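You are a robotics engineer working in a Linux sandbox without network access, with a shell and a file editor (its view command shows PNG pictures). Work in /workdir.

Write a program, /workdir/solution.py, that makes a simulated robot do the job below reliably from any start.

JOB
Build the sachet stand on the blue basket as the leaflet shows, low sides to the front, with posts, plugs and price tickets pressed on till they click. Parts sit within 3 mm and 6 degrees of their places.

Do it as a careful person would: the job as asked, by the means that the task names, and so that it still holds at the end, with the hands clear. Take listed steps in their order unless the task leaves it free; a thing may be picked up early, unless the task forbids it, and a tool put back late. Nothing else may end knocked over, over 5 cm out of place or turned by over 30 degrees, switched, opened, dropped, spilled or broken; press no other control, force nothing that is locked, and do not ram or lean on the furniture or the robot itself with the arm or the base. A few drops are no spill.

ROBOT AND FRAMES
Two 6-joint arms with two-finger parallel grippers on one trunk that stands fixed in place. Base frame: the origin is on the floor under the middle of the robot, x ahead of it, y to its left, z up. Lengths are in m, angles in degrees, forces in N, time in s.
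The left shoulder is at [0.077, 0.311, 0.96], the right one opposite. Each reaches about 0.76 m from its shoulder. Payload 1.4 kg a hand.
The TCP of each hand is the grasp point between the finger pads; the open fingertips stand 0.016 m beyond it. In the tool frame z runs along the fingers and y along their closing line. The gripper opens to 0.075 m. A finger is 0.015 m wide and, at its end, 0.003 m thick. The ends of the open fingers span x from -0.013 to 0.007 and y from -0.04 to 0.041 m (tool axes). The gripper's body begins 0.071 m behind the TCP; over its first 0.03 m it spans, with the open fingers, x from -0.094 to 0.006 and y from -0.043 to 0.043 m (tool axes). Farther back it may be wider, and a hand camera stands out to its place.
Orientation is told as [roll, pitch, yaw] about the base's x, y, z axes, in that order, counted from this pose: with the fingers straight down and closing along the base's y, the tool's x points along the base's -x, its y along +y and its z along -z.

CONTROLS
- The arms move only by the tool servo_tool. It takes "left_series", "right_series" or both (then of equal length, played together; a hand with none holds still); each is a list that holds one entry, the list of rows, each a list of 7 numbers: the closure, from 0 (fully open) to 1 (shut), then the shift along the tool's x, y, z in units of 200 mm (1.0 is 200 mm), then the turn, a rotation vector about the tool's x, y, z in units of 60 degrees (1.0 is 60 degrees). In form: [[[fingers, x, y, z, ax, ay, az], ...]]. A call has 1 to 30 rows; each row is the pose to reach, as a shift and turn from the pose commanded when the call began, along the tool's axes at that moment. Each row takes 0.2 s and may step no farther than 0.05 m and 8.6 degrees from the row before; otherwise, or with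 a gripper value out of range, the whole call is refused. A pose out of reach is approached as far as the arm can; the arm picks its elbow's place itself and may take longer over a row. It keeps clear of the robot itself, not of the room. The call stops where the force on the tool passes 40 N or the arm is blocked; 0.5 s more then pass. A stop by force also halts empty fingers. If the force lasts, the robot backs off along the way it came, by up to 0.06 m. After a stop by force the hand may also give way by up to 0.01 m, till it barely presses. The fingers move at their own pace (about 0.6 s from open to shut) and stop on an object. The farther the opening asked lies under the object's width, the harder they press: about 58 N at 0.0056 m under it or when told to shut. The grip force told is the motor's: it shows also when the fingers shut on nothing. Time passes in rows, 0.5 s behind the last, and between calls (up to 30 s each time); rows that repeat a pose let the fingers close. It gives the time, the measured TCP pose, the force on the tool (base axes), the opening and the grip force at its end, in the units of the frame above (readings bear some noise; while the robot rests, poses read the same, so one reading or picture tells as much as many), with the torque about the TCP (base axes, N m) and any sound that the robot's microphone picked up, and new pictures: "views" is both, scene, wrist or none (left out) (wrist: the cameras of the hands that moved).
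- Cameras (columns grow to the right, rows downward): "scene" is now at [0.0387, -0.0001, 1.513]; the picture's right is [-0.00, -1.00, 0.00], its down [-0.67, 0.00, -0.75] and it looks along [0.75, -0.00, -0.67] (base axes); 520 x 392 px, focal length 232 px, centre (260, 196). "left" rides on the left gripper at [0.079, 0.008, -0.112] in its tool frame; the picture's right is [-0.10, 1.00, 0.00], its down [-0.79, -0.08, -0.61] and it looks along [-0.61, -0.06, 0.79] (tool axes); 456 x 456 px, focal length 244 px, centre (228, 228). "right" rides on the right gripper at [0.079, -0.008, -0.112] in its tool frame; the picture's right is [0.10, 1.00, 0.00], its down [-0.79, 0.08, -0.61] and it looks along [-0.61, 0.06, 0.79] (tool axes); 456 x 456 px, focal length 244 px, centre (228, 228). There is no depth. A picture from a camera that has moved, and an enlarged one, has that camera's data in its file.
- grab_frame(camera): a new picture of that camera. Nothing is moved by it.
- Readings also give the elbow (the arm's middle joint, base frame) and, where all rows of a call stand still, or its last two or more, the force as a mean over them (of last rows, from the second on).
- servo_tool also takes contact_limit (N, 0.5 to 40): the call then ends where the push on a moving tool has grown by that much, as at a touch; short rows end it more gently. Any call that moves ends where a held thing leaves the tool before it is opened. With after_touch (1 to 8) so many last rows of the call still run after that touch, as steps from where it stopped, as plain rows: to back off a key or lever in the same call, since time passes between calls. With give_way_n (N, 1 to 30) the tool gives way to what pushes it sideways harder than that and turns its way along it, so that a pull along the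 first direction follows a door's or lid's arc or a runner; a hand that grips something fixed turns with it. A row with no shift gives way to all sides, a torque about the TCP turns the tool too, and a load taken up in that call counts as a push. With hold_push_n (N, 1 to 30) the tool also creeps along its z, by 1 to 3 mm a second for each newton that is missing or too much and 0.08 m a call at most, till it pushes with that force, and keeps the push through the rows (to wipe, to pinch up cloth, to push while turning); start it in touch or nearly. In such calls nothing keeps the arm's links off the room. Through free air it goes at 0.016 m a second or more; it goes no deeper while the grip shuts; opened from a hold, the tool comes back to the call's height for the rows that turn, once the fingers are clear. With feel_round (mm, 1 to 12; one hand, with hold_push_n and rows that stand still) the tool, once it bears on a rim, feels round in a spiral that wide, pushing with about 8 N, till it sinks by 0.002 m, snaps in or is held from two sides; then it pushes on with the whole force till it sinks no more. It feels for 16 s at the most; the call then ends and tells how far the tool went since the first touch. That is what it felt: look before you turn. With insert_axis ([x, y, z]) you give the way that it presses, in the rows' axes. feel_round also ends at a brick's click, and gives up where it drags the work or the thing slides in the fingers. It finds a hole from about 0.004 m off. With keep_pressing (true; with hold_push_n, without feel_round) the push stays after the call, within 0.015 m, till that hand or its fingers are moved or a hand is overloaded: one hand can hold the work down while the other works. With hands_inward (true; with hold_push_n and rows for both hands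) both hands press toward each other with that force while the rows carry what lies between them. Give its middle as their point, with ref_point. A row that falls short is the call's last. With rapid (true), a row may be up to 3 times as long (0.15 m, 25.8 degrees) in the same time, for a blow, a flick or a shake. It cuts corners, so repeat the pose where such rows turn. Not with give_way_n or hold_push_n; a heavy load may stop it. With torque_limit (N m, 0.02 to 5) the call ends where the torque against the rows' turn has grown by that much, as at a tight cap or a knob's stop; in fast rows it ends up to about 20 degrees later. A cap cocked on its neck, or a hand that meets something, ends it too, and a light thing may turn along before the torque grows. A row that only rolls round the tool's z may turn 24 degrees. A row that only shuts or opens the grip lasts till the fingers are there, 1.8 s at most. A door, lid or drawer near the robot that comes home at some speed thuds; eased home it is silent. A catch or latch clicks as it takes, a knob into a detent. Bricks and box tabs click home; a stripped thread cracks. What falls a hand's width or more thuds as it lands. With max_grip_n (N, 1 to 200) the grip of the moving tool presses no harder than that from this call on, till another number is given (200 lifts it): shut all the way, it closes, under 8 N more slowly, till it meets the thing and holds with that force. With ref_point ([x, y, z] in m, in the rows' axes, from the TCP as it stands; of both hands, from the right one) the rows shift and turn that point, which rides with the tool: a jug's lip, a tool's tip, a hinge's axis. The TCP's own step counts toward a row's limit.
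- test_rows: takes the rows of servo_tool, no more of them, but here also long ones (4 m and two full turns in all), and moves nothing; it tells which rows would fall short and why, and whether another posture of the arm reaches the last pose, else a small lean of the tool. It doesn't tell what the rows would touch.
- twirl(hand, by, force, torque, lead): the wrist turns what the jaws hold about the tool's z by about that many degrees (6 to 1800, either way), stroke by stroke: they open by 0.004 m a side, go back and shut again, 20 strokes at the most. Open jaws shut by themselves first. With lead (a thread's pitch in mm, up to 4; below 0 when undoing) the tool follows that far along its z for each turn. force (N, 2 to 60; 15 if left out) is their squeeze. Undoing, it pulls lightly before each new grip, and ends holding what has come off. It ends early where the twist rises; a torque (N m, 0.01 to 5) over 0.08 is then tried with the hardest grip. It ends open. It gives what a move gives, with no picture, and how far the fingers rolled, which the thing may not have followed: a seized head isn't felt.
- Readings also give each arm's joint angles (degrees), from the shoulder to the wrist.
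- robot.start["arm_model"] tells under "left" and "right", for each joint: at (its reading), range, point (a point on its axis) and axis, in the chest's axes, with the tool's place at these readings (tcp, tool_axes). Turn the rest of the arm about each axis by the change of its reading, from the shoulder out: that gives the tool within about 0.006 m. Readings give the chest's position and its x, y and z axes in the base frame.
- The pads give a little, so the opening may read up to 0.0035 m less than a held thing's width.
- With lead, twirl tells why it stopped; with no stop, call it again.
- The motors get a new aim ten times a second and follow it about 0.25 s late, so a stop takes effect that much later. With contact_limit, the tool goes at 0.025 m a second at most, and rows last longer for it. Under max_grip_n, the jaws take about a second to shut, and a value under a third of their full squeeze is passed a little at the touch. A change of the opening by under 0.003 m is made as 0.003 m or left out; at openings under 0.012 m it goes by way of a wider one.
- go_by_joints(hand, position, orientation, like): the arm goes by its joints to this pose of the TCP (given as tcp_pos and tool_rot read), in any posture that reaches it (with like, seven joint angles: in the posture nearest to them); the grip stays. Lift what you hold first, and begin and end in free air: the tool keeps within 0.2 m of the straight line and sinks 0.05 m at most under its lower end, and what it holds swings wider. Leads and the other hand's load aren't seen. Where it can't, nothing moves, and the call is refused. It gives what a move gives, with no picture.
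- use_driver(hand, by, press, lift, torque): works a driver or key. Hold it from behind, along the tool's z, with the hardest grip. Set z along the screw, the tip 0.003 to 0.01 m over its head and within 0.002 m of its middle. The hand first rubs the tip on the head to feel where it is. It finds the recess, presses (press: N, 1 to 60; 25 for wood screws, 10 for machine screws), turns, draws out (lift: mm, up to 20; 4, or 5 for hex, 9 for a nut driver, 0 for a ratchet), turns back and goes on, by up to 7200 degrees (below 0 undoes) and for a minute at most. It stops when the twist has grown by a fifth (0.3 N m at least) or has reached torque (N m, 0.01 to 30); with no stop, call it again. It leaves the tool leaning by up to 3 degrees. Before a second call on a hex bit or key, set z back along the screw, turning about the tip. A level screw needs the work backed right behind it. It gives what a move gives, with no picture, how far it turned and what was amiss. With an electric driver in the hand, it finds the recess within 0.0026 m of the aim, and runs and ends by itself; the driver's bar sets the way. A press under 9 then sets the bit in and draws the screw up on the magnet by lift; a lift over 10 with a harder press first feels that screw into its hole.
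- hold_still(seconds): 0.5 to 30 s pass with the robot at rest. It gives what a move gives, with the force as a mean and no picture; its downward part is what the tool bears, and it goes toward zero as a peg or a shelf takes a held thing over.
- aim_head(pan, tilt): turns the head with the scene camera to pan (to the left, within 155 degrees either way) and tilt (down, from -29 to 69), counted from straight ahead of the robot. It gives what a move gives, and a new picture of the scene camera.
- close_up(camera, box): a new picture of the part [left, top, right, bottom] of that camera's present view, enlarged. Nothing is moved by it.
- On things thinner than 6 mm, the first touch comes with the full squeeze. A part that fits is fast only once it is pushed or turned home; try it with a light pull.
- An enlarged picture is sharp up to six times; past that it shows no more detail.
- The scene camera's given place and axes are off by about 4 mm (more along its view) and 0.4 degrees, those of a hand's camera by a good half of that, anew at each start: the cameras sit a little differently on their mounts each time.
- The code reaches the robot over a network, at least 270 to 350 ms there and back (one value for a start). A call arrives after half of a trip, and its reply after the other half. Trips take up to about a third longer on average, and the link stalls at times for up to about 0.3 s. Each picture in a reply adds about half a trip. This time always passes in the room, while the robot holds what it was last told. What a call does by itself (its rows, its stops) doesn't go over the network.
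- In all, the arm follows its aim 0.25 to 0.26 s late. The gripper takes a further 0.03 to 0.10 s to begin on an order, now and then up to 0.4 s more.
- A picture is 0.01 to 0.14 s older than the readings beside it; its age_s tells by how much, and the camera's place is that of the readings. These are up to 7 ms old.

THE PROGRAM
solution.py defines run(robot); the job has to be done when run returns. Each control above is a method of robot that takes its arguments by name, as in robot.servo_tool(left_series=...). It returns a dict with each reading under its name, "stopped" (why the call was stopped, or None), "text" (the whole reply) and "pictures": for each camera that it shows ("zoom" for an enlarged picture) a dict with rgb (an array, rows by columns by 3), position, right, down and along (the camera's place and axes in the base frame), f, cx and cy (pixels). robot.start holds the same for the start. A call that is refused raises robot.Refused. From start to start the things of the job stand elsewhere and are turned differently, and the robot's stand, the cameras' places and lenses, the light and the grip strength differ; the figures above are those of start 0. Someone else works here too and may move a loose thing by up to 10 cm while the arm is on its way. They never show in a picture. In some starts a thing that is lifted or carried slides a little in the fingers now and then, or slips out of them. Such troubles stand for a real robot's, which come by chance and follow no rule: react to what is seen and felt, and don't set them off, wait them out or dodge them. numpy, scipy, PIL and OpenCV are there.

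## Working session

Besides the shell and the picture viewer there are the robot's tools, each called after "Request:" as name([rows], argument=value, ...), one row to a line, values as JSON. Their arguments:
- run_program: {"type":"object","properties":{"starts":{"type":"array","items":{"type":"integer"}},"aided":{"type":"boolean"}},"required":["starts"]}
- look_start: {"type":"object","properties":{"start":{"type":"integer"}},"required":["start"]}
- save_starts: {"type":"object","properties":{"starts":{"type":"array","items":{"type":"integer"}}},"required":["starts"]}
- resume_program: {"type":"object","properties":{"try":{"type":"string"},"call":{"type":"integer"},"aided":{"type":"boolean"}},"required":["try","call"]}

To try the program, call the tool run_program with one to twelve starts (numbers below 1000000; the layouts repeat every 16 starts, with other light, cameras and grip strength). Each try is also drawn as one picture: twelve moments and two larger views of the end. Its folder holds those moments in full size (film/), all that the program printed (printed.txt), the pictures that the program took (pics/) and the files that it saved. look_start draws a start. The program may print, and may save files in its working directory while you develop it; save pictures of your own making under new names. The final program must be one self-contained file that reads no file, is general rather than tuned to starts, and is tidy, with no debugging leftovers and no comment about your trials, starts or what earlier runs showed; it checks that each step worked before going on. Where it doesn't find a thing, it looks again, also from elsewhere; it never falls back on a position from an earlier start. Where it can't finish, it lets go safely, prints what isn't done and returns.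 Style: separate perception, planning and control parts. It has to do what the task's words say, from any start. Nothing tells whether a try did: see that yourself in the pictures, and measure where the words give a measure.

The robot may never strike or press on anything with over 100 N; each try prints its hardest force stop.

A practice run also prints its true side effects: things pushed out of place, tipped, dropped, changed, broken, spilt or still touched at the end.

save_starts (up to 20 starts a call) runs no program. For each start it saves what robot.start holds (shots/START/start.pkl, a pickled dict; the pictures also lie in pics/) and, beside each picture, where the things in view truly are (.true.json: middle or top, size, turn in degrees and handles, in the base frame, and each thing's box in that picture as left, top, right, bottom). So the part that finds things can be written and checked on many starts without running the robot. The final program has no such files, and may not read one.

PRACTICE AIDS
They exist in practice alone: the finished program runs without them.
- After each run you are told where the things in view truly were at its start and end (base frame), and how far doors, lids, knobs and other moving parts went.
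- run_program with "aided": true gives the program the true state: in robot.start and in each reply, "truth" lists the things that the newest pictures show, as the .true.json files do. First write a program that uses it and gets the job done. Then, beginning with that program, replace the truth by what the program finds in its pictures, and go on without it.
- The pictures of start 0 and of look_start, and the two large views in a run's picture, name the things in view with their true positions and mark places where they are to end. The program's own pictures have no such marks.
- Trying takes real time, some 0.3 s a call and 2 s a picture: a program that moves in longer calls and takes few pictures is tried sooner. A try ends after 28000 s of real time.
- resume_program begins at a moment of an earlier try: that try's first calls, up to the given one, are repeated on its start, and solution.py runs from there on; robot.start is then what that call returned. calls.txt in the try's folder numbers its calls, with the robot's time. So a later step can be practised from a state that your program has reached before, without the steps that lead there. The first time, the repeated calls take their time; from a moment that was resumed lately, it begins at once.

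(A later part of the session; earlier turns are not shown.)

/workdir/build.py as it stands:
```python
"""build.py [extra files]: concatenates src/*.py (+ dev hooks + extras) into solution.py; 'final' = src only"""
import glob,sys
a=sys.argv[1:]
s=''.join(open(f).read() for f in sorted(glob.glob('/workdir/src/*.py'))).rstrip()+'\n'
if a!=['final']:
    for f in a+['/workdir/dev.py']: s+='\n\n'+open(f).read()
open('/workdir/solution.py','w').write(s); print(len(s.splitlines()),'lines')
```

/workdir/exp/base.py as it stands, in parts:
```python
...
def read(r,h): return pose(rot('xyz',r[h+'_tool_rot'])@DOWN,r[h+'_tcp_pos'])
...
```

```bash
cd /workdir && cp -r src bak/src_030 && cat src/00_head.py src/10_models.py
```

```text
"""Builds the three-tier sachet stand with two soft, roughly calibrated arms.

Parts of this file: geometry, models, perception, planning, control, the job.
Poses are 4x4 matrices in metres; the shapes of things are written in millimetres.
"""
import contextlib
import itertools
from collections import namedtuple
from functools import cached_property

import cv2
import numpy as np
from scipy.spatial import ConvexHull
from scipy.spatial.transform import Rotation

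MM = 1e-3
DEG = np.pi / 180
TABLE_Z = 0.74
HANDS = ("left", "right")


class Trouble(Exception):
    """A step did not work."""


# ======================================================================================
# Geometry
# ======================================================================================

FINGERS_DOWN = np.diag([-1.0, 1.0, -1.0])
UP = np.array([0.0, 0.0, 1.0])


def pose(rotation=None, position=(0, 0, 0)):
    T = np.eye(4)
    T[:3, 3] = position
    if rotation is not None:
        T[:3, :3] = rotation
    return T


def shift_mm(x=0.0, y=0.0, z=0.0):
    return pose(None, np.array([x, y, z]) * MM)


def inv(T):
    return pose(T[:3, :3].T, -T[:3, :3].T @ T[:3, 3])


def apply(T, points):
    return np.asarray(points) @ T[:3, :3].T + T[:3, 3]


def turn(axis, degrees):
    i, j = {"x": (1, 2), "y": (2, 0), "z": (0, 1)}[axis]
    R = np.eye(3)
    R[i, i] = R[j, j] = np.cos(degrees * DEG)
    R[j, i] = np.sin(degrees * DEG)
    R[i, j] = -R[j, i]
    return R


def from_vector(v):
    """Pose from (shift, rotation vector)."""
    return pose(Rotation.from_rotvec(v[3:]).as_matrix(), v[:3])


def to_vector(T):
    return np.r_[T[:3, 3], Rotation.from_matrix(T[:3, :3]).as_rotvec()]


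def between(A, B, share):
    return A @ from_vector(share * to_vector(inv(A) @ B))


def unit(v):
    return v / np.maximum(np.linalg.norm(v, axis=-1, keepdims=True), 1e-12)


def on_table(x, y, yaw):
    return pose(turn("z", yaw), (x, y, TABLE_Z))


def yaw_of(T):
    return np.arctan2(T[1, 0], T[0, 0]) / DEG


def lean_of(T):
    return np.arccos(np.clip(T[2, 2], -1, 1)) / DEG


def tool_axes(heading, tilt, roll=0.0):
    """Tool axes with the fingers tilted from straight down toward a heading."""
    return turn("z", heading) @ turn("y", -tilt) @ FINGERS_DOWN @ turn("z", roll)


def spread(mm, degrees):
    """Covariance of a pose in its own axes; each argument is one number or three."""
    return np.diag(np.r_[np.ones(3) * mm * MM, np.ones(3) * degrees * DEG] ** 2 + 1e-14)


def ball_round(points):
    centre = (points.min(0) + points.max(0)) / 2
    return centre, np.linalg.norm(points - centre, axis=1).max()


class Frame:
    """A pose that rides on a parent frame, with the solids that ride on it."""

    def __init__(self, name, solids=(), local=None, parent=None):
        self.name, self.solids, self.parent = name, list(solids), parent
        self.local = np.eye(4) if local is None else local

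    @property
    def world(self):
        return self.local if self.parent is None else self.parent.world @ self.local

    @property
    def root(self):
        return self if self.parent is None else self.parent.root

    @cached_property
    def corners(self):
        return np.vstack([solid.corners for solid in self.solids])

    @cached_property
    def ball(self):
        return ball_round(self.corners)

    @cached_property
    def skin(self):
        return surface_points(self.solids, 4 if self.ball[1] < 0.08 else 9)

    def put(self, world):
        self.local = world.copy() if self.parent is None else inv(self.parent.world) @ world

    @contextlib.contextmanager
    def imagined_at(self, world):
        """Lets a plan move the frame in thought."""
        local = self.local
        self.put(world)
        yield
        self.local = local

    def attach(self, parent):
        world = self.world
        self.parent = parent
        self.put(world)

    def rides_on(self, other):
        return self is other or (self.parent is not None and self.parent.rides_on(other))


class Solid:
    """A convex piece of one colour. Only `traced` pieces are exact enough to be fitted."""

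    def __init__(self, corners_mm, colour, traced=True):
        self.corners = np.asarray(corners_mm, float) * MM
        self.colour, self.traced = colour, traced
        hull = ConvexHull(self.corners)
        self.planes = np.unique(np.round(hull.equations, 7), axis=0)
        self.ball = ball_round(self.corners)
        self.edges = sorted({
            tuple(sorted(np.delete(simplex, k)))
            for face, simplex in enumerate(hull.simplices)
            for k, other in enumerate(hull.neighbors[face])
            if hull.equations[face, :3] @ hull.equations[other, :3] < 0.9999})

    def distance(self, points):
        """Lower bound of the distance of points from the solid; negative inside."""
        return (points @ self.planes[:, :3].T + self.planes[:, 3]).max(-1)

    def hit(self, eye, rays, shrink):
        """Distance along each ray to the solid (inf at a miss) and the normal there."""
        slope = rays @ self.planes[:, :3].T + 1e-13
        reach = -(self.planes[:, :3] @ eye + self.planes[:, 3] + shrink) / slope
        entries = np.where(slope < 0, reach, -np.inf)
        entry, leave = entries.max(1), np.where(slope > 0, reach, np.inf).min(1)
        return np.where((entry < leave) & (entry > 0), entry, np.inf), self.planes[entries.argmax(1), :3]

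    def outline(self, eye, step):
        """Points and tangents of all lines that may show as edges from the eye."""
        return _joined([_line(self.corners[i], self.corners[j], step) for i, j in self.edges])


class Round(Solid):
    """An upright cylinder or blunt cone."""

    def __init__(self, x, y, bottom, top, colour, traced=True):
        angles = np.arange(16) * np.pi / 8
        super().__init__([(x + r * np.cos(a), y + r * np.sin(a), z) for r, z in (bottom, top) for a in angles],
                         colour, traced)
        self.rings = [(np.array([x, y, z]) * MM, r * MM) for r, z in (bottom, top)]

    def hit(self, eye, rays, shrink):
        (c0, r0), (c1, r1) = self.rings
        start, height = eye - c0, c1[2] - c0[2]
        flare = (r1 - r0) / height
        radius = r0 - shrink + flare * start[2]
        a = rays[:, 0] ** 2 + rays[:, 1] ** 2 - (flare * rays[:, 2]) ** 2 + 1e-13
        b = rays[:, :2] @ start[:2] - flare * rays[:, 2] * radius
        c = start[:2] @ start[:2] - radius ** 2
        ends = (np.array([[shrink], [height - shrink]]) - start[2]) / (rays[:, 2] + 1e-13)
        near, far = ends.min(0), ends.max(0)
        on_end = a * near ** 2 + 2 * b * near + c <= 0
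        root = b * b - a * c
        side = (-b - np.sqrt(np.abs(root))) / a
        reach = np.where(on_end, near, np.where((root > 0) & (side > near) & (side < far), side, np.inf))
        normals = unit(np.c_[unit(start[:2] + side[:, None] * rays[:, :2]), np.full(len(rays), -flare)])
        normals[on_end] = UP * np.sign(start[2])
        return np.where(reach > 0, reach, np.inf), normals

    def outline(self, eye, step):
        (c0, r0), (c1, r1) = self.rings
        lines = [_circle(centre, r, step) for centre, r in self.rings]
        away = eye - c0
        cosine = (r0 + (r1 - r0) * away[2] / (c1[2] - c0[2])) / max(np.hypot(*away[:2]), 1e-9)
        if abs(cosine) < 1:
            for angle in np.arctan2(away[1], away[0]) + np.arccos(cosine) * np.array([-1, 1]):
                out = np.array([np.cos(angle), np.sin(angle), 0])
                lines.append(_line(c0 + r0 * out, c1 + r1 * out, step))
        return _joined(lines)


def _line(a, b, step):
    count = int(np.clip(round(np.linalg.norm(b - a) / step), 1, 40))
    return a + np.outer((np.arange(count) + 0.5) / count, b - a), np.tile(unit(b - a), (count, 1))


def _circle(centre, radius, step):
    count = int(np.clip(2 * np.pi * radius / step, 8, 48))
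    a = np.arange(count) * 2 * np.pi / count
    return centre + radius * np.c_[np.cos(a), np.sin(a), 0 * a], np.c_[-np.sin(a), np.cos(a), 0 * a]


def _joined(lines):
    return tuple(np.vstack(column) for column in zip(*lines))


def clearance(points, bodies, far=0.04):
    """Distance of each point from the bodies, up to `far`."""
    distance = np.full(len(points), far)
    centre, radius = ball_round(points)
    for body in bodies:
        T = inv(body.world)
        if np.linalg.norm(apply(T, centre) - body.ball[0]) < radius + body.ball[1] + far:
            local = apply(T, points)
            near = np.all((local > body.corners.min(0) - far) & (local < body.corners.max(0) + far), axis=1)
            if near.any():
                distance[near] = np.min([distance[near]] + [s.distance(local[near]) for s in body.solids], axis=0)
    return distance


def box(xs, ys, zs, colour, traced=True):
    return Solid(list(itertools.product(xs, ys, zs)), colour, traced)


def lathe(profile, colour, x=0.0, y=0.0):
    """Round pieces from a profile of (radius, height) points."""
    return [Round(x, y, a, b, colour) for a, b in zip(profile, profile[1:]) if b[1] > a[1]]


# ======================================================================================
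# Models. Origins lie in the middle of a thing's foot; x points to its back, y to its left.
# ======================================================================================

TIERS = ("blue", "red", "green")
CORNERS = {"rear left": (60, 95), "rear right": (60, -95), "front left": (-60, 95), "front right": (-60, -95)}
RIM = 44.0
LOW_RIM = 30.0
FLOOR = 4.0
PEG = 13.0
TIER = 100.0
CLIP = 14.0
TICKET_LEFT = 45.0
FINGERTIP = np.array([5, 0, 15.5]) * MM


def both(half):
    return -half, half


def basket(colour):
    solids = [box(both(61.5), both(96.5), (0, FLOOR), colour)]
    for xs, ys, top in (((58.5, 61.5), both(85), RIM), ((-61.5, -58.5), both(85), LOW_RIM),
                        (both(50), (93.5, 96.5), RIM), (both(50), (-96.5, -93.5), RIM)):
        solids += [box(xs, ys, (FLOOR, 8), colour), box(xs, ys, (8, top - 6), colour, False),
                   box(xs, ys, (top - 6, top), colour)]
    for x, y in CORNERS.values():
        solids += lathe([(11, 0), (11, RIM)], colour, x, y)
    return solids


def post(colour):
    return lathe([(4, 0), (6, 2), (6, PEG), (9, PEG), (9, 69), (4.7, 69), (4.7, 77), (2.7, 81)], colour)


def plug():
    return lathe([(4, 0), (6, 2), (6, PEG), (11, PEG), (11, 26.2), (8, 31.2)], "white")


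def ticket(colour):
    """Its top may glare, and is not traced."""
    return [box(both(4.8), both(19), (CLIP, 32.5), colour), box(both(4.8), both(19), (32.5, 34), colour, False),
            box(both(5.1), both(17), (16, 32), "white"),
            *(box((k * 1.8, k * 4.8), both(19), (0.15, CLIP), colour) for k in both(1))]


def divider():
    return [box(both(57.5), both(1.5), (0, 30), "white"), box(both(24), both(1.5), (30, 52), "white")]


def header():
    """Its top may glare, and is not traced."""
    solids = [box(both(2), both(88), (21.5, 62), "yellow"), box(both(2), both(88), (62, 62.6), "yellow", False)]
    for y in both(95):
        solids += lathe([(4, 0), (6, 2), (6, PEG), (8, PEG), (8, 63)], "yellow", 0, y)
        solids.append(Round(0, y, (8, 63), (5, 66), "yellow", False))
    return solids


def post_rack():
    return [box(both(42), both(82), (0, 21), "wood")]


def ticket_rack():
    return [box(both(20), both(85), (0, 11.2), "wood"), box(both(1.3), both(82), (11.2, 23.3), "wood")]


def divider_rack():
    rails = [box(both(40), (y + side * 2, y + side * 8), (8, 20), "wood") for y in (-40, 0, 40) for side in (-1, 1)]
    return [box(both(45), both(60), (0, 8), "wood")] + rails


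def plug_rack():
    return [box(both(22), both(42), (0, 21), "wood")]


def header_rack():
    return [box(both(16), both(112), (0, 21), "wood")]


def finger(side):
    """One finger in the tool's axes, with its pad in the plane y = 0."""
    cuts = [(12.3, -3.3, -0.8, 1.8), (0, -16.6, -0.2, 3.9), (-15, -30.7, 0.7, 6.8), (-35, -51.2, 2.5, 15.3),
            (-44, -68, 3, 21), (-50, -95, 3, 22), (-58, -95, 3, 22)]
    rings = [[(x, side * y, z) for x in (7.7, back) for y in (inner, outer)] for z, back, inner, outer in cuts]
    return [Solid(a + b, "dark", traced=k < 3) for k, (a, b) in enumerate(zip(rings, rings[1:]))]


def palm():
    """The gripper behind its fingers, in the tool's axes."""
    return [box((-95, 7), both(48), (-72, -54), "dark", False), box((-94, 6), both(43), (-86, -72), "dark", False),
            Round(-44, 0, (31, -200), (31, -86), "dark", False), box((-15, 72), both(8), (-125, -117), "dark", False)]


def camera_case():
    return [box(both(11), both(11), (-22, -1), "dark", False)]


def arm_links():
    """Upper arm, forearm and wrist, each in the axes of the joint that moves it."""
    return [[box(both(40), both(42), (-40, 300), "dark", False)],
            [Round(-60, 0, (34, 0), (34, 280), "dark", False), box((-95, 40), both(42), (-40, 110), "dark", False)],
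            [box(both(40), both(38), (-30, 105), "dark", False), box((-105, 0), both(32), (40, 105), "dark", False)]]


def surface_points(solids, spacing_mm):
    """Points spread over the faces of solids."""
    step, points = spacing_mm * MM, []
    for solid in solids:
        for a, b, c in solid.corners[ConvexHull(solid.corners).simplices]:
            count = int(np.linalg.norm([a - b, b - c, c - a], axis=1).max() / step) + 1
            i, j = np.triu_indices(count + 1)
            points.append((np.outer(i, a) + np.outer(j - i, b) + np.outer(count - j, c)) / count)
    points = np.vstack([solid.corners for solid in solids] + points)
    return points[np.unique(np.floor(points / step), axis=0, return_index=True)[1]]


# How each kind of part is handled: the width where it is held and the opening that goes round it,
# how far the fingers reach over it and how much of that way they come lengthwise, how far it may creep
# in them between two looks, how deep it goes in, where it goes in and how closely it has to be aimed,
# the height of the face that takes a push if it has to click (all mm), its weight (N) and the turn
# (degrees) after which it looks the same. Baskets are slid by their corners or pillars.
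Kind = namedtuple("Kind", "width opening overlap back creep depth feet within shoulder weight symmetry")
KINDS = {
    "basket": Kind(3, 20, 28, 0, 1.2, 12, list(CORNERS.values()), 1.3, None, 1.4, 360),
    "post": Kind(18, 32, 42, 0, 0.4, PEG, [(0, 0)], 1.1, 69, 0.1, 10),
    "plug": Kind(22, 36, 17, 0, 0.4, PEG, [(0, 0)], 1.1, 31, 0.1, 10),
    "ticket": Kind(38, 51, 17, 0, 0.25, CLIP, [(0, -19), (0, 19)], 0.7, 34, 0.1, 180),
    "divider": Kind(3, 20, 22, 0, 0.25, 26, [(-57, 0), (57, 0)], 0.8, None, 0.15, 180),
    "header": Kind(16, 28, 28, 12, 1.5, PEG, [(0, -95), (0, 95)], 1.2, None, 0.55, 360),
    "corner": Kind(22, 36, 26, 60, 0, 0, [], 0, None, 0, 10),
    "pillar": Kind(18, 32, 26, 60, 0, 0, [], 0, None, 0, 10),
}

# Where one hand can pinch a fallen part and leave room for the other: the point, the closing axis and the width.
SPARE_HOLDS = {
    "post": [((0, 0, 22), "y", 18), ((0, 0, 32), "y", 18)],
    "plug": [((0, 0, 5), "y", 12)],
    "ticket": [((0, 0, 7), "y", 38), ((0, 0, 17), "z", 34), ((0, 0, 5), "x", 9.6)],
    "divider": [hold for x in both(44) for hold in (((x, 0, 15), "z", 30), ((x, 0, 7), "y", 3))],
    "header": [((0, 0, 42), "z", 41), ((0, 0, 54), "x", 4), *(((0, y, 14), "y", 16) for y in both(95)),
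               *(((x, y, 54), "y", 16) for x in both(2) for y in both(95))],
}


class Thing(Frame):
    """A part or a rack. `doubt` is the covariance of its pose on what carries it, `source` where it rested last."""

    def __init__(self, kind, solids, parent=None, at=(0, 0, 0)):
        self.kind, self.colour = kind, solids[0].colour
        super().__init__(kind if self.colour == "wood" else f"{self.colour} {kind}", solids, shift_mm(*at), parent)
        self.doubt = spread(0.1, 0.1)
        self.source = self.resting_place()

    def resting_place(self):
        return Frame("source", local=self.local, parent=self.parent)


class Bench:
    """The kit on the table: three baskets and five racks with their parts."""

    def __init__(self):
        self.baskets = {colour: Thing("basket", basket(colour)) for colour in TIERS}
        self.stand = self.baskets["blue"]
        racks = [Thing("header rack", header_rack()), Thing("post rack", post_rack()),
                 Thing("ticket rack", ticket_rack()), Thing("divider rack", divider_rack()),
                 Thing("plug rack", plug_rack())]
        self.bases = [*self.baskets.values(), *racks]
        self.things = self.bases + [Thing("header", header(), racks[0], (0, 0, 8))]
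        self.things += [Thing("post", post(colour), racks[1], (x, y, 8))
                        for x, colour in ((-22, "blue"), (22, "red")) for y in (-60, -20, 20, 60)]
        self.things += [Thing("ticket", ticket(colour), racks[2], (0, y, 12))
                        for y, colour in ((-58, "blue"), (0, "green"), (58, "red"))]
        self.things += [Thing("divider", divider(), racks[3], (0, y, 8)) for y in (-40, 0, 40)]
        self.things += [Thing("plug", plug(), racks[4], (0, y, 8)) for y in both(22)]

    def loose(self):
        return [thing for thing in self.things if thing.parent is None]

    def group(self, *frames):
        return [thing for thing in self.things if any(thing.rides_on(frame) for frame in frames)]

    def handles(self, basket):
        """The round pieces at a basket's front by which it can be slid: its posts, or else its corners."""
        posts = any(thing.kind == "post" and thing.parent is basket for thing in self.things)
        kind, height = ("pillar", 62) if posts else ("corner", 36)
        shape = lathe([(KINDS[kind].width / 2, z) for z in both(8)], basket.colour)
        return [Thing(kind, shape, basket, (-60, y, height)) for y in both(95)]
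```

```bash
cd /workdir && cat src/50_job.py
```

```text
# ======================================================================================
# The job
# ======================================================================================

class Builder:
    PATIENCE = 7
    LEAST_BEND = 31
    TAPS = ((0, 0), (-1, 0), (1, 0), (-0.5, 1.2), (0.5, -1.2), (-2, 0), (2, 0))

    def __init__(self, robot):
        self.bench = Bench()
        self.hands = [Hand(side, robot.start) for side in HANDS]
        self.arms = {hand: Arm(robot, hand) for hand in self.hands}
        for arm, partner in itertools.permutations(self.arms.values()):
            arm.partner = partner
        self.eyes = Eyes(robot, self.bench, self.hands)
        self.done = 0
        self.home = self.plan = self.relay = None
        self.setbacks = 0

    def get_ready(self):
        for arm in self.arms.values():
            arm.follow([inverse(arm.side, rest_pose(arm.side))])
        self.eyes.survey()
        for hand in self.hands:
            self.insist(self.meet, hand)

    def meet(self, hand):
        self.travel(hand, viewing_pose(hand.side))
        if not self.eyes.meet(hand):
            raise Trouble(f"the {hand.side} hand's camera does not show the kit")

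    def take_stock(self):
        """Takes the hands out of the way and looks where everything is."""
        for hand in self.hands:
            self.park(hand)
        self.eyes.survey()

    def park(self, hand):
        if np.linalg.norm((hand.world - rest_pose(hand.side))[:3, 3]) > 0.05:
            self._go(hand, rest_pose(hand.side))

    def travel(self, hand, goal):
        for other in self.hands:
            if other is not hand and not self.bench.group(other):
                self.park(other)
        self._go(hand, goal)

    def _go(self, hand, goal):
        arm, carried = self.arms[hand], self.bench.group(hand)
        obstacles = [thing for thing in self.eyes.known() if thing not in carried] + arm.partner.hand.bodies
        sweep = Sweep(hand, hand.width, obstacles, carried)
        if sweep.room(hand.world) < 0.8:
            up, back = shift_mm(0, 0, 35) @ hand.world, hand.world @ shift_mm(0, 0, -35)
            arm.line(up if carried or sweep.room(up) > min(sweep.room(back), 0.8) else back)
        route = plan_route(sweep, goal)
        if route is None:
            raise Trouble(f"there is no free way for the {hand.side} hand")
        arm.follow(route[1:])

    def build(self):
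        for kind, colour, bearer, at in list(leaflet_steps())[self.done:]:
            parts = [thing for thing in self.bench.things
                     if (thing.kind, thing.colour) == (kind, colour) and not thing.rides_on(self.bench.stand)]
            part = min(parts, key=lambda part: part.world[1, 3])
            self.insist(self.mount, part, self.bench.baskets[bearer], shift_mm(*at))
            self.done += 1
            self.insist(self.put_stand_back)
        self.take_stock()

    def insist(self, action, *arguments):
        """Carries out an action; after trouble it looks at everything again and tries anew."""
        for self.setbacks in itertools.count():
            try:
                if self.eyes.unsure:
                    self.take_stock()
                return action(*arguments)
            except Trouble as trouble:
                self.eyes.unsure = True
                self.check_grips()
                if self.setbacks == self.PATIENCE:
                    raise
                print(f"{trouble}; looking again")

    def check_grips(self):
        for hand, arm in self.arms.items():
            for part in self.bench.group(hand):
                with contextlib.suppress(Stopped):
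                    arm.fingers(0)
                if hand.width < 0.8 * MM:
                    print(f"the {part.name} has slipped out of the {hand.side} hand")
                    arm.load = Arm.NO_LOAD
                    part.attach(None)
                    self.eyes.missing.add(part)

    def mount(self, part, bearer, seat):
        if bearer.root in self.eyes.missing:
            raise Trouble(f"the {bearer.root.name} was not found")
        if part.root not in self.hands:
            if part.root in self.eyes.missing or self.setbacks > 1:
                self.seek(part)
            plan = self.choose(part, bearer, seat)
            part.local = part.local @ plan.source_turn
            self.pick(part, plan)
        elif part.kind in ("divider", "ticket") and part.root is self.plan.hand:
            self.travel(part.root, viewing_pose(part.root.side))
            self.inspect(part)
        if part.root is not self.plan.hand:
            self.hand_over(part, self.relay)
        if self.setbacks and (plan := self.prepare(part, bearer, seat)) is not NO_PLAN:
            self.plan = plan
        self.place(part.root, part, bearer, seat @ self.plan.seat_turn)

    def seek(self, part):
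        """Looks closely for a part, from the head and from a hand, wherever it may have got to."""
        for place, overview in self.eyes.sightings(part):
            views = [overview]
            for hand, T in list(lookouts(self.hands, place, self.eyes.known()))[:2]:
                self.travel(hand, T)
                views.append(self.eyes.still(hand, place, 4 * part.ball[1] + 0.06))
            if self.eyes.recognise(part, views, place):
                return
        if part.root in self.eyes.missing:
            self.uncover(part)
            raise Trouble(f"the {part.name} was not found")

    def uncover(self, part):
        """Slides the stand aside if it hides much of the table where a part was lost."""
        def outlook(_limit=None):
            return NO_PLAN._replace(cost=HARD_MOVE * self.eyes.share_hidden(part))

        slide = plan_help([self.bench.stand], outlook, self.hands, self.bench, outlook().cost, 0)
        if slide.handle:
            self.slide(slide)

    def prepare(self, part, bearer, seat):
        """Plans a part's way to its seat with one hand, sliding a basket first where that helps."""
        def best_plan(limit=np.inf, things=None):
            return plan_move(part, bearer.world @ seat, self.hands, things or self.eyes.known(), bearer.root, limit)

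        plan = best_plan()
        if plan.cost > 2 * EASY_MOVE and (part.root in self.hands or lean_of(part.world) < 45):
            baskets = [basket for basket in self.bench.baskets.values() if basket in (part.root, bearer.root)]
            least = best_plan(things=[part.root]).cost if part.root.name == "header rack" else EASY_MOVE
            slide = plan_help(baskets, best_plan, self.hands, self.bench, plan.cost, least)
            if slide.handle:
                self.slide(slide)
                return best_plan()
        return plan

    def prepare_relay(self, part, bearer, seat):
        """Plans a fallen part's way to its seat with both hands, sliding the stand away from it if need be."""
        def best_pinch(limit):
            return (plan_pinches(part, self.hands, things, limit) + [NO_PLAN])[0]

        things, stand = self.eyes.known(), self.bench.stand
        if best_pinch(HARD_MOVE) is NO_PLAN:
            slide = plan_help([stand], best_pinch, self.hands, self.bench, HARD_MOVE)
            if slide.handle:
                self.slide(slide)
        firsts = plan_pinches(part, self.hands, things)
        for place in [stand.world] + [self.home] * (self.home is not None):
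            with stand.imagined_at(place):
                relay = plan_relay(part, firsts, bearer.world @ seat, self.hands, things)
            if relay:
                return relay
        return None

    def choose(self, part, bearer, seat):
        """Settles on a part's way to its seat, with one hand or else with both; gives the plan for picking it up."""
        self.plan = self.prepare(part, bearer, seat)
        if self.plan is not NO_PLAN:
            return self.plan
        self.relay = None if part.parent else self.prepare_relay(part, bearer, seat)
        if not self.relay:
            raise Trouble(f"no hand can take the {part.name}")
        self.plan = self.relay.second
        return self.relay.first

    def put_stand_back(self):
        stand = self.bench.stand
        for _ in range(4):
            away = np.eye(4) if self.home is None else inv(self.home) @ stand.world
            if np.linalg.norm(away[:3, 3]) < 35 * MM and abs(yaw_of(away)) < 18:
                return
            goals = [between(stand.world, self.home, share) for share in (1, 0.5)]
            slides = [slide for goal in goals if (slide := plan_slide(stand, goal, self.hands, self.bench)).handle]
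            if slides:
                self.slide(slides[0])
        raise Trouble("the stand cannot be slid back")

    def slide(self, slide):
        """Slides a basket, with all that it bears, over the table."""
        handle, basket, hand = slide.handle, slide.handle.parent, slide.plan.hand
        arm, kind = self.arms[hand], slide.plan.kind
        if basket is self.bench.stand and self.home is None:
            self.home = basket.world
        handle.local = handle.local @ slide.plan.source_turn
        self.park(arm.partner.hand)
        self.take_hold(handle, slide.plan)
        held = inv(hand.world) @ basket.world
        arm.line(slide.goal @ inv(held), 0.5)
        arm.relax()
        arm.fingers(kind.opening * MM)
        moved = hand.world @ held
        basket.put(on_table(*moved[:2, 3], yaw_of(moved)))
        basket.doubt = spread([5, 5, 0], [0, 0, 3])
        arm.line(standing_off(kind, hand.world, kind.overlap + 28))
        self.eyes.look(hand, self.close_views(hand, basket), [basket])

    def take_hold(self, part, plan):
        hand, arm, kind, eyes = plan.hand, self.arms[plan.hand], plan.kind, self.eyes

        def at(mm):
            return standing_off(kind, part.world @ plan.grasp, mm)

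        arm.fingers(kind.opening * MM)
        self.travel(hand, at(kind.overlap + 28))
        eyes.look(hand, [eyes.hand_view(hand)], [part])
        if joint_room(hand.joints_for(at(0))) < 5:
            raise Trouble(f"the {part.name} is out of the {hand.side} hand's reach")
        arm.settle(at(kind.overlap + 8), 2.0)
        arm.line(at(5))
        eyes.look(hand, [eyes.hand_view(hand)], [] if self.setbacks else [part], search=False)
        arm.settle(at(0), 1.0)
        if np.ptp(apply(part.world, part.corners)[:, 2]) < 8 * MM:
            arm.bear(at(0), -3 * UP, FINGERTIP)
        arm.fingers(0)
        if not -3.5 < hand.width / MM - kind.width < 0.5 or hand.width < 0.8 * MM:
            arm.fingers(kind.opening * MM)
            raise Trouble(f"the fingers did not close on the {part.name}")

    def grip(self, part, plan):
        """Takes hold of a part, which rides on the hand from then on."""
        hand = plan.hand
        self.take_hold(part, plan)
        if part.root not in self.hands:
            part.source = part.resting_place()
        hand.grip.local = np.eye(4)
        part.attach(hand.grip)
        part.local[1, 3] -= (part.local @ plan.grasp)[1, 3]
        self.arms[hand].load = (plan.kind.weight, apply(part.local, part.ball[0]))

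    def pick(self, part, plan):
        self.grip(part, plan)
        start = plan.hand.world
        for rise in (8, plan.kind.depth + 4, plan.kind.depth + 30):
            self.arms[plan.hand].line(shift_mm(0, 0, rise) @ start)
        self.inspect(part)

    def hand_over(self, part, relay):
        """Passes a part from the hand that picked it up to the one that can put it in."""
        giver, arm, second = relay.first.hand, self.arms[relay.first.hand], relay.second
        self.travel(giver, relay.meeting @ inv(part.world) @ giver.world)
        giver.distrust()
        self.inspect(part)
        self.grip(part, second._replace(kind=second.kind._replace(back=99), grasp=second.source_turn @ second.grasp))
        part.local, arm.load = part.local @ second.source_turn, Arm.NO_LOAD
        arm.fingers(relay.first.kind.opening * MM)
        arm.line(giver.world @ shift_mm(0, 0, -50))
        giver.distrust()
        self.inspect(part)

    def inspect(self, part):
        """Looks how a part lies in the fingers."""
        hand, doubt = part.root, KINDS[part.kind].creep + (1.6 if self.setbacks else 0.8)
        self.eyes.look(hand, self.close_views(hand, part), [part], {hand.grip: doubt ** 2 * Eyes.GRIP_PLAY})

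    def close_views(self, hand, part):
        whole = self.eyes.hand_view(hand)
        centre = apply(part.world, (0, 0, 15 * MM))
        if part.ball[1] > 0.05:
            return [whole, self.eyes.scene_view(centre, 4.5)]
        return [whole, self.eyes.hand_view(hand, whole, centre, 3), self.eyes.scene_view(centre, 6)]

    def place(self, hand, part, bearer, seat):
        """Puts a held part in its seat. It has to click there or, if it is not of that kind, be seen to sit."""
        arm, kind = self.arms[hand], KINDS[part.kind]
        arm.clicked = False
        self.insert(hand, part, bearer, seat)
        if kind.shoulder:
            arm.press(apply(inv(hand.world), part.world[:3, 3]))
        self.release(hand, part, bearer, seat)
        if not arm.clicked:
            self.eyes.look(hand, self.close_views(hand, part), [part], {part: spread([1, 1, 4], 2)})
            miss = to_vector(inv(seat) @ part.local)
            if kind.shoulder:
                self.tamp(hand, part)
                if not arm.clicked:
                    raise Trouble(f"the {part.name} did not click")
            elif np.linalg.norm(miss[:3]) > 2.5 * MM or np.linalg.norm(miss[3:5]) > 4 * DEG:
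                raise Trouble(f"the {part.name} does not sit in its place")
        part.local = seat.copy()

    def release(self, hand, part, bearer, seat):
        arm, kind = self.arms[hand], KINDS[part.kind]
        arm.load = Arm.NO_LOAD
        arm.relax()
        arm.fingers(max(kind.opening * MM, hand.width + 10 * MM))
        part.parent, part.local = bearer, seat.copy()
        arm.shift((0, 0, kind.overlap + 16))

    def insert(self, hand, part, bearer, seat):
        """Lowers a held part into its seat; where it lands on a rim, it is lifted and aimed a little aside."""
        arm, kind, eyes = self.arms[hand], KINDS[part.kind], self.eyes
        feet = np.array([(x, y, 0) for x, y in kind.feet]) * MM
        way_in, aim = {"divider": (-6, 1.4), "ticket": (0, -0.3)}.get(part.kind, (0, 0))

        def held():
            return inv(hand.world) @ part.world

        def at(*mm):
            return bearer.world @ shift_mm(*mm) @ seat @ inv(held())

        def offset():
            return (apply(inv(bearer.world), part.world[:3, 3]) - seat[:3, 3]) / MM

        def entered():
            return offset()[2] < kind.depth - 4.5

        self.travel(hand, at(way_in, 0, kind.depth + 28))
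        eyes.look(hand, [eyes.hand_view(hand)], [part, bearer])
        if elbow_bend(hand, at(aim, 0, 0)) < self.LEAST_BEND and not self.setbacks:
            raise Trouble(f"the {part.name}'s place is at the end of the {hand.side} arm's reach")
        arm.line(at(way_in, 0, kind.depth + 10))
        for x, y in self.TAPS:
            eyes.look(hand, self.close_views(hand, part), [part, bearer], search=False)
            arm.settle(at(x + aim, y, kind.depth + 3.5), kind.within, apply(held(), feet))
            for way in (7, 4, 3):
                if not entered():
                    arm.shift((0, 0, -way), 0.5)
            if not entered() and offset()[2] < kind.depth - 1.2:
                arm.bear(hand.world, -6 * UP, apply(held(), (0, inv(held())[1, 3], 0)))
            if entered():
                break
            arm.relax()
            arm.line(at(0, 0, kind.depth + 8))
        else:
            raise Trouble(f"the {part.name} does not find its way in")
        for left in (12, 2.5, 4.5):
            if offset()[2] > left:
                arm.shift((0, 0, -min(offset()[2] - 0.5, 12)), 0.7)
        if offset()[2] > 7:
            raise Trouble(f"the {part.name} sticks on its way in")
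        for _ in range(3 if kind.shoulder and not arm.clicked else 0):
            eyes.look(hand, [eyes.hand_view(hand)], search=False)
            x, y, z = offset()
            if abs(x) > 3.5 or abs(z) > 7:
                raise Trouble(f"the {part.name} went down beside its place")
            if part.kind != "ticket" or abs(y) < 1.5:
                break
            arm.settle(at(x, 0, z + 1), 0.8)

    def tamp(self, hand, part):
        """Pushes a part home with the fingertips on its shoulder, where a grip would slide."""
        arm, kind = self.arms[hand], KINDS[part.kind]
        T = hand.world.copy()
        T[:3, 3] += apply(part.world, (0, 0, kind.shoulder * MM)) - apply(T, FINGERTIP)
        arm.settle(shift_mm(0, 0, 6) @ T, 1.0)
        arm.fingers((11 if part.kind == "post" else 4) * MM)
        arm.line(shift_mm(0, 0, -1) @ T, 0.5)
        arm.press(FINGERTIP, 33, 2.5)
        arm.shift((0, 0, 30))

    def give_up(self):
        """Puts down what the hands hold and takes them out of the way."""
        for hand in self.hands:
            for part in self.bench.group(hand):
                with contextlib.suppress(Trouble):
                    self.insist(self.put_down, hand, part)
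        for action in (self.put_stand_back, self.take_stock):
            with contextlib.suppress(Trouble):
                self.insist(action)

    def put_down(self, hand, part):
        """Returns a held part to its rack or, where that fails, sets it on a free spot of the table."""
        arm, rack, place = self.arms[hand], part.source.parent, part.source.local
        if part.root is not hand:
            return
        if rack and not self.setbacks:
            self.insert(hand, part, rack, place)
        else:
            others = [thing for thing in self.eyes.known() if thing is not part]
            goal = free_spot(Sweep(hand, hand.width, others, [part]))
            self.travel(hand, shift_mm(0, 0, 70) @ goal)
            arm.line(goal, 0.6)
            rack, place = None, part.world
        self.release(hand, part, rack, place)


def run(robot):
    builder = Builder(robot)
    try:
        builder.get_ready()
        builder.build()
        print("the stand is built")
    except (Trouble, robot.Refused) as trouble:
        print(f"cannot go on: {trouble}")
        for kind, colour, bearer, _ in list(leaflet_steps())[builder.done:]:
            print(f"not done: {colour} {kind} on the {bearer} basket")
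        builder.give_up()
```

```bash
cd /workdir && ./py build.py final && wc solution.py && awk 'length>120' solution.py | wc -l && grep -n "open(\|pickle\|imwrite\|truth\|_SNAP" solution.py; ./py -c "import ast;ast.parse(open('solution.py').read());print('ok')"; cp solution.py bak/final_031.py; cat tri.sh
```

```text
2147 lines
  2147  12453 103962 solution.py
0
ok
#!/bin/bash
grep -E "hold|width|again|slipped|recog|snap|built|cannot|Error|!!" /workdir/runs/$1/printed.txt | cut -c1-120 | head -${2:-45}
```

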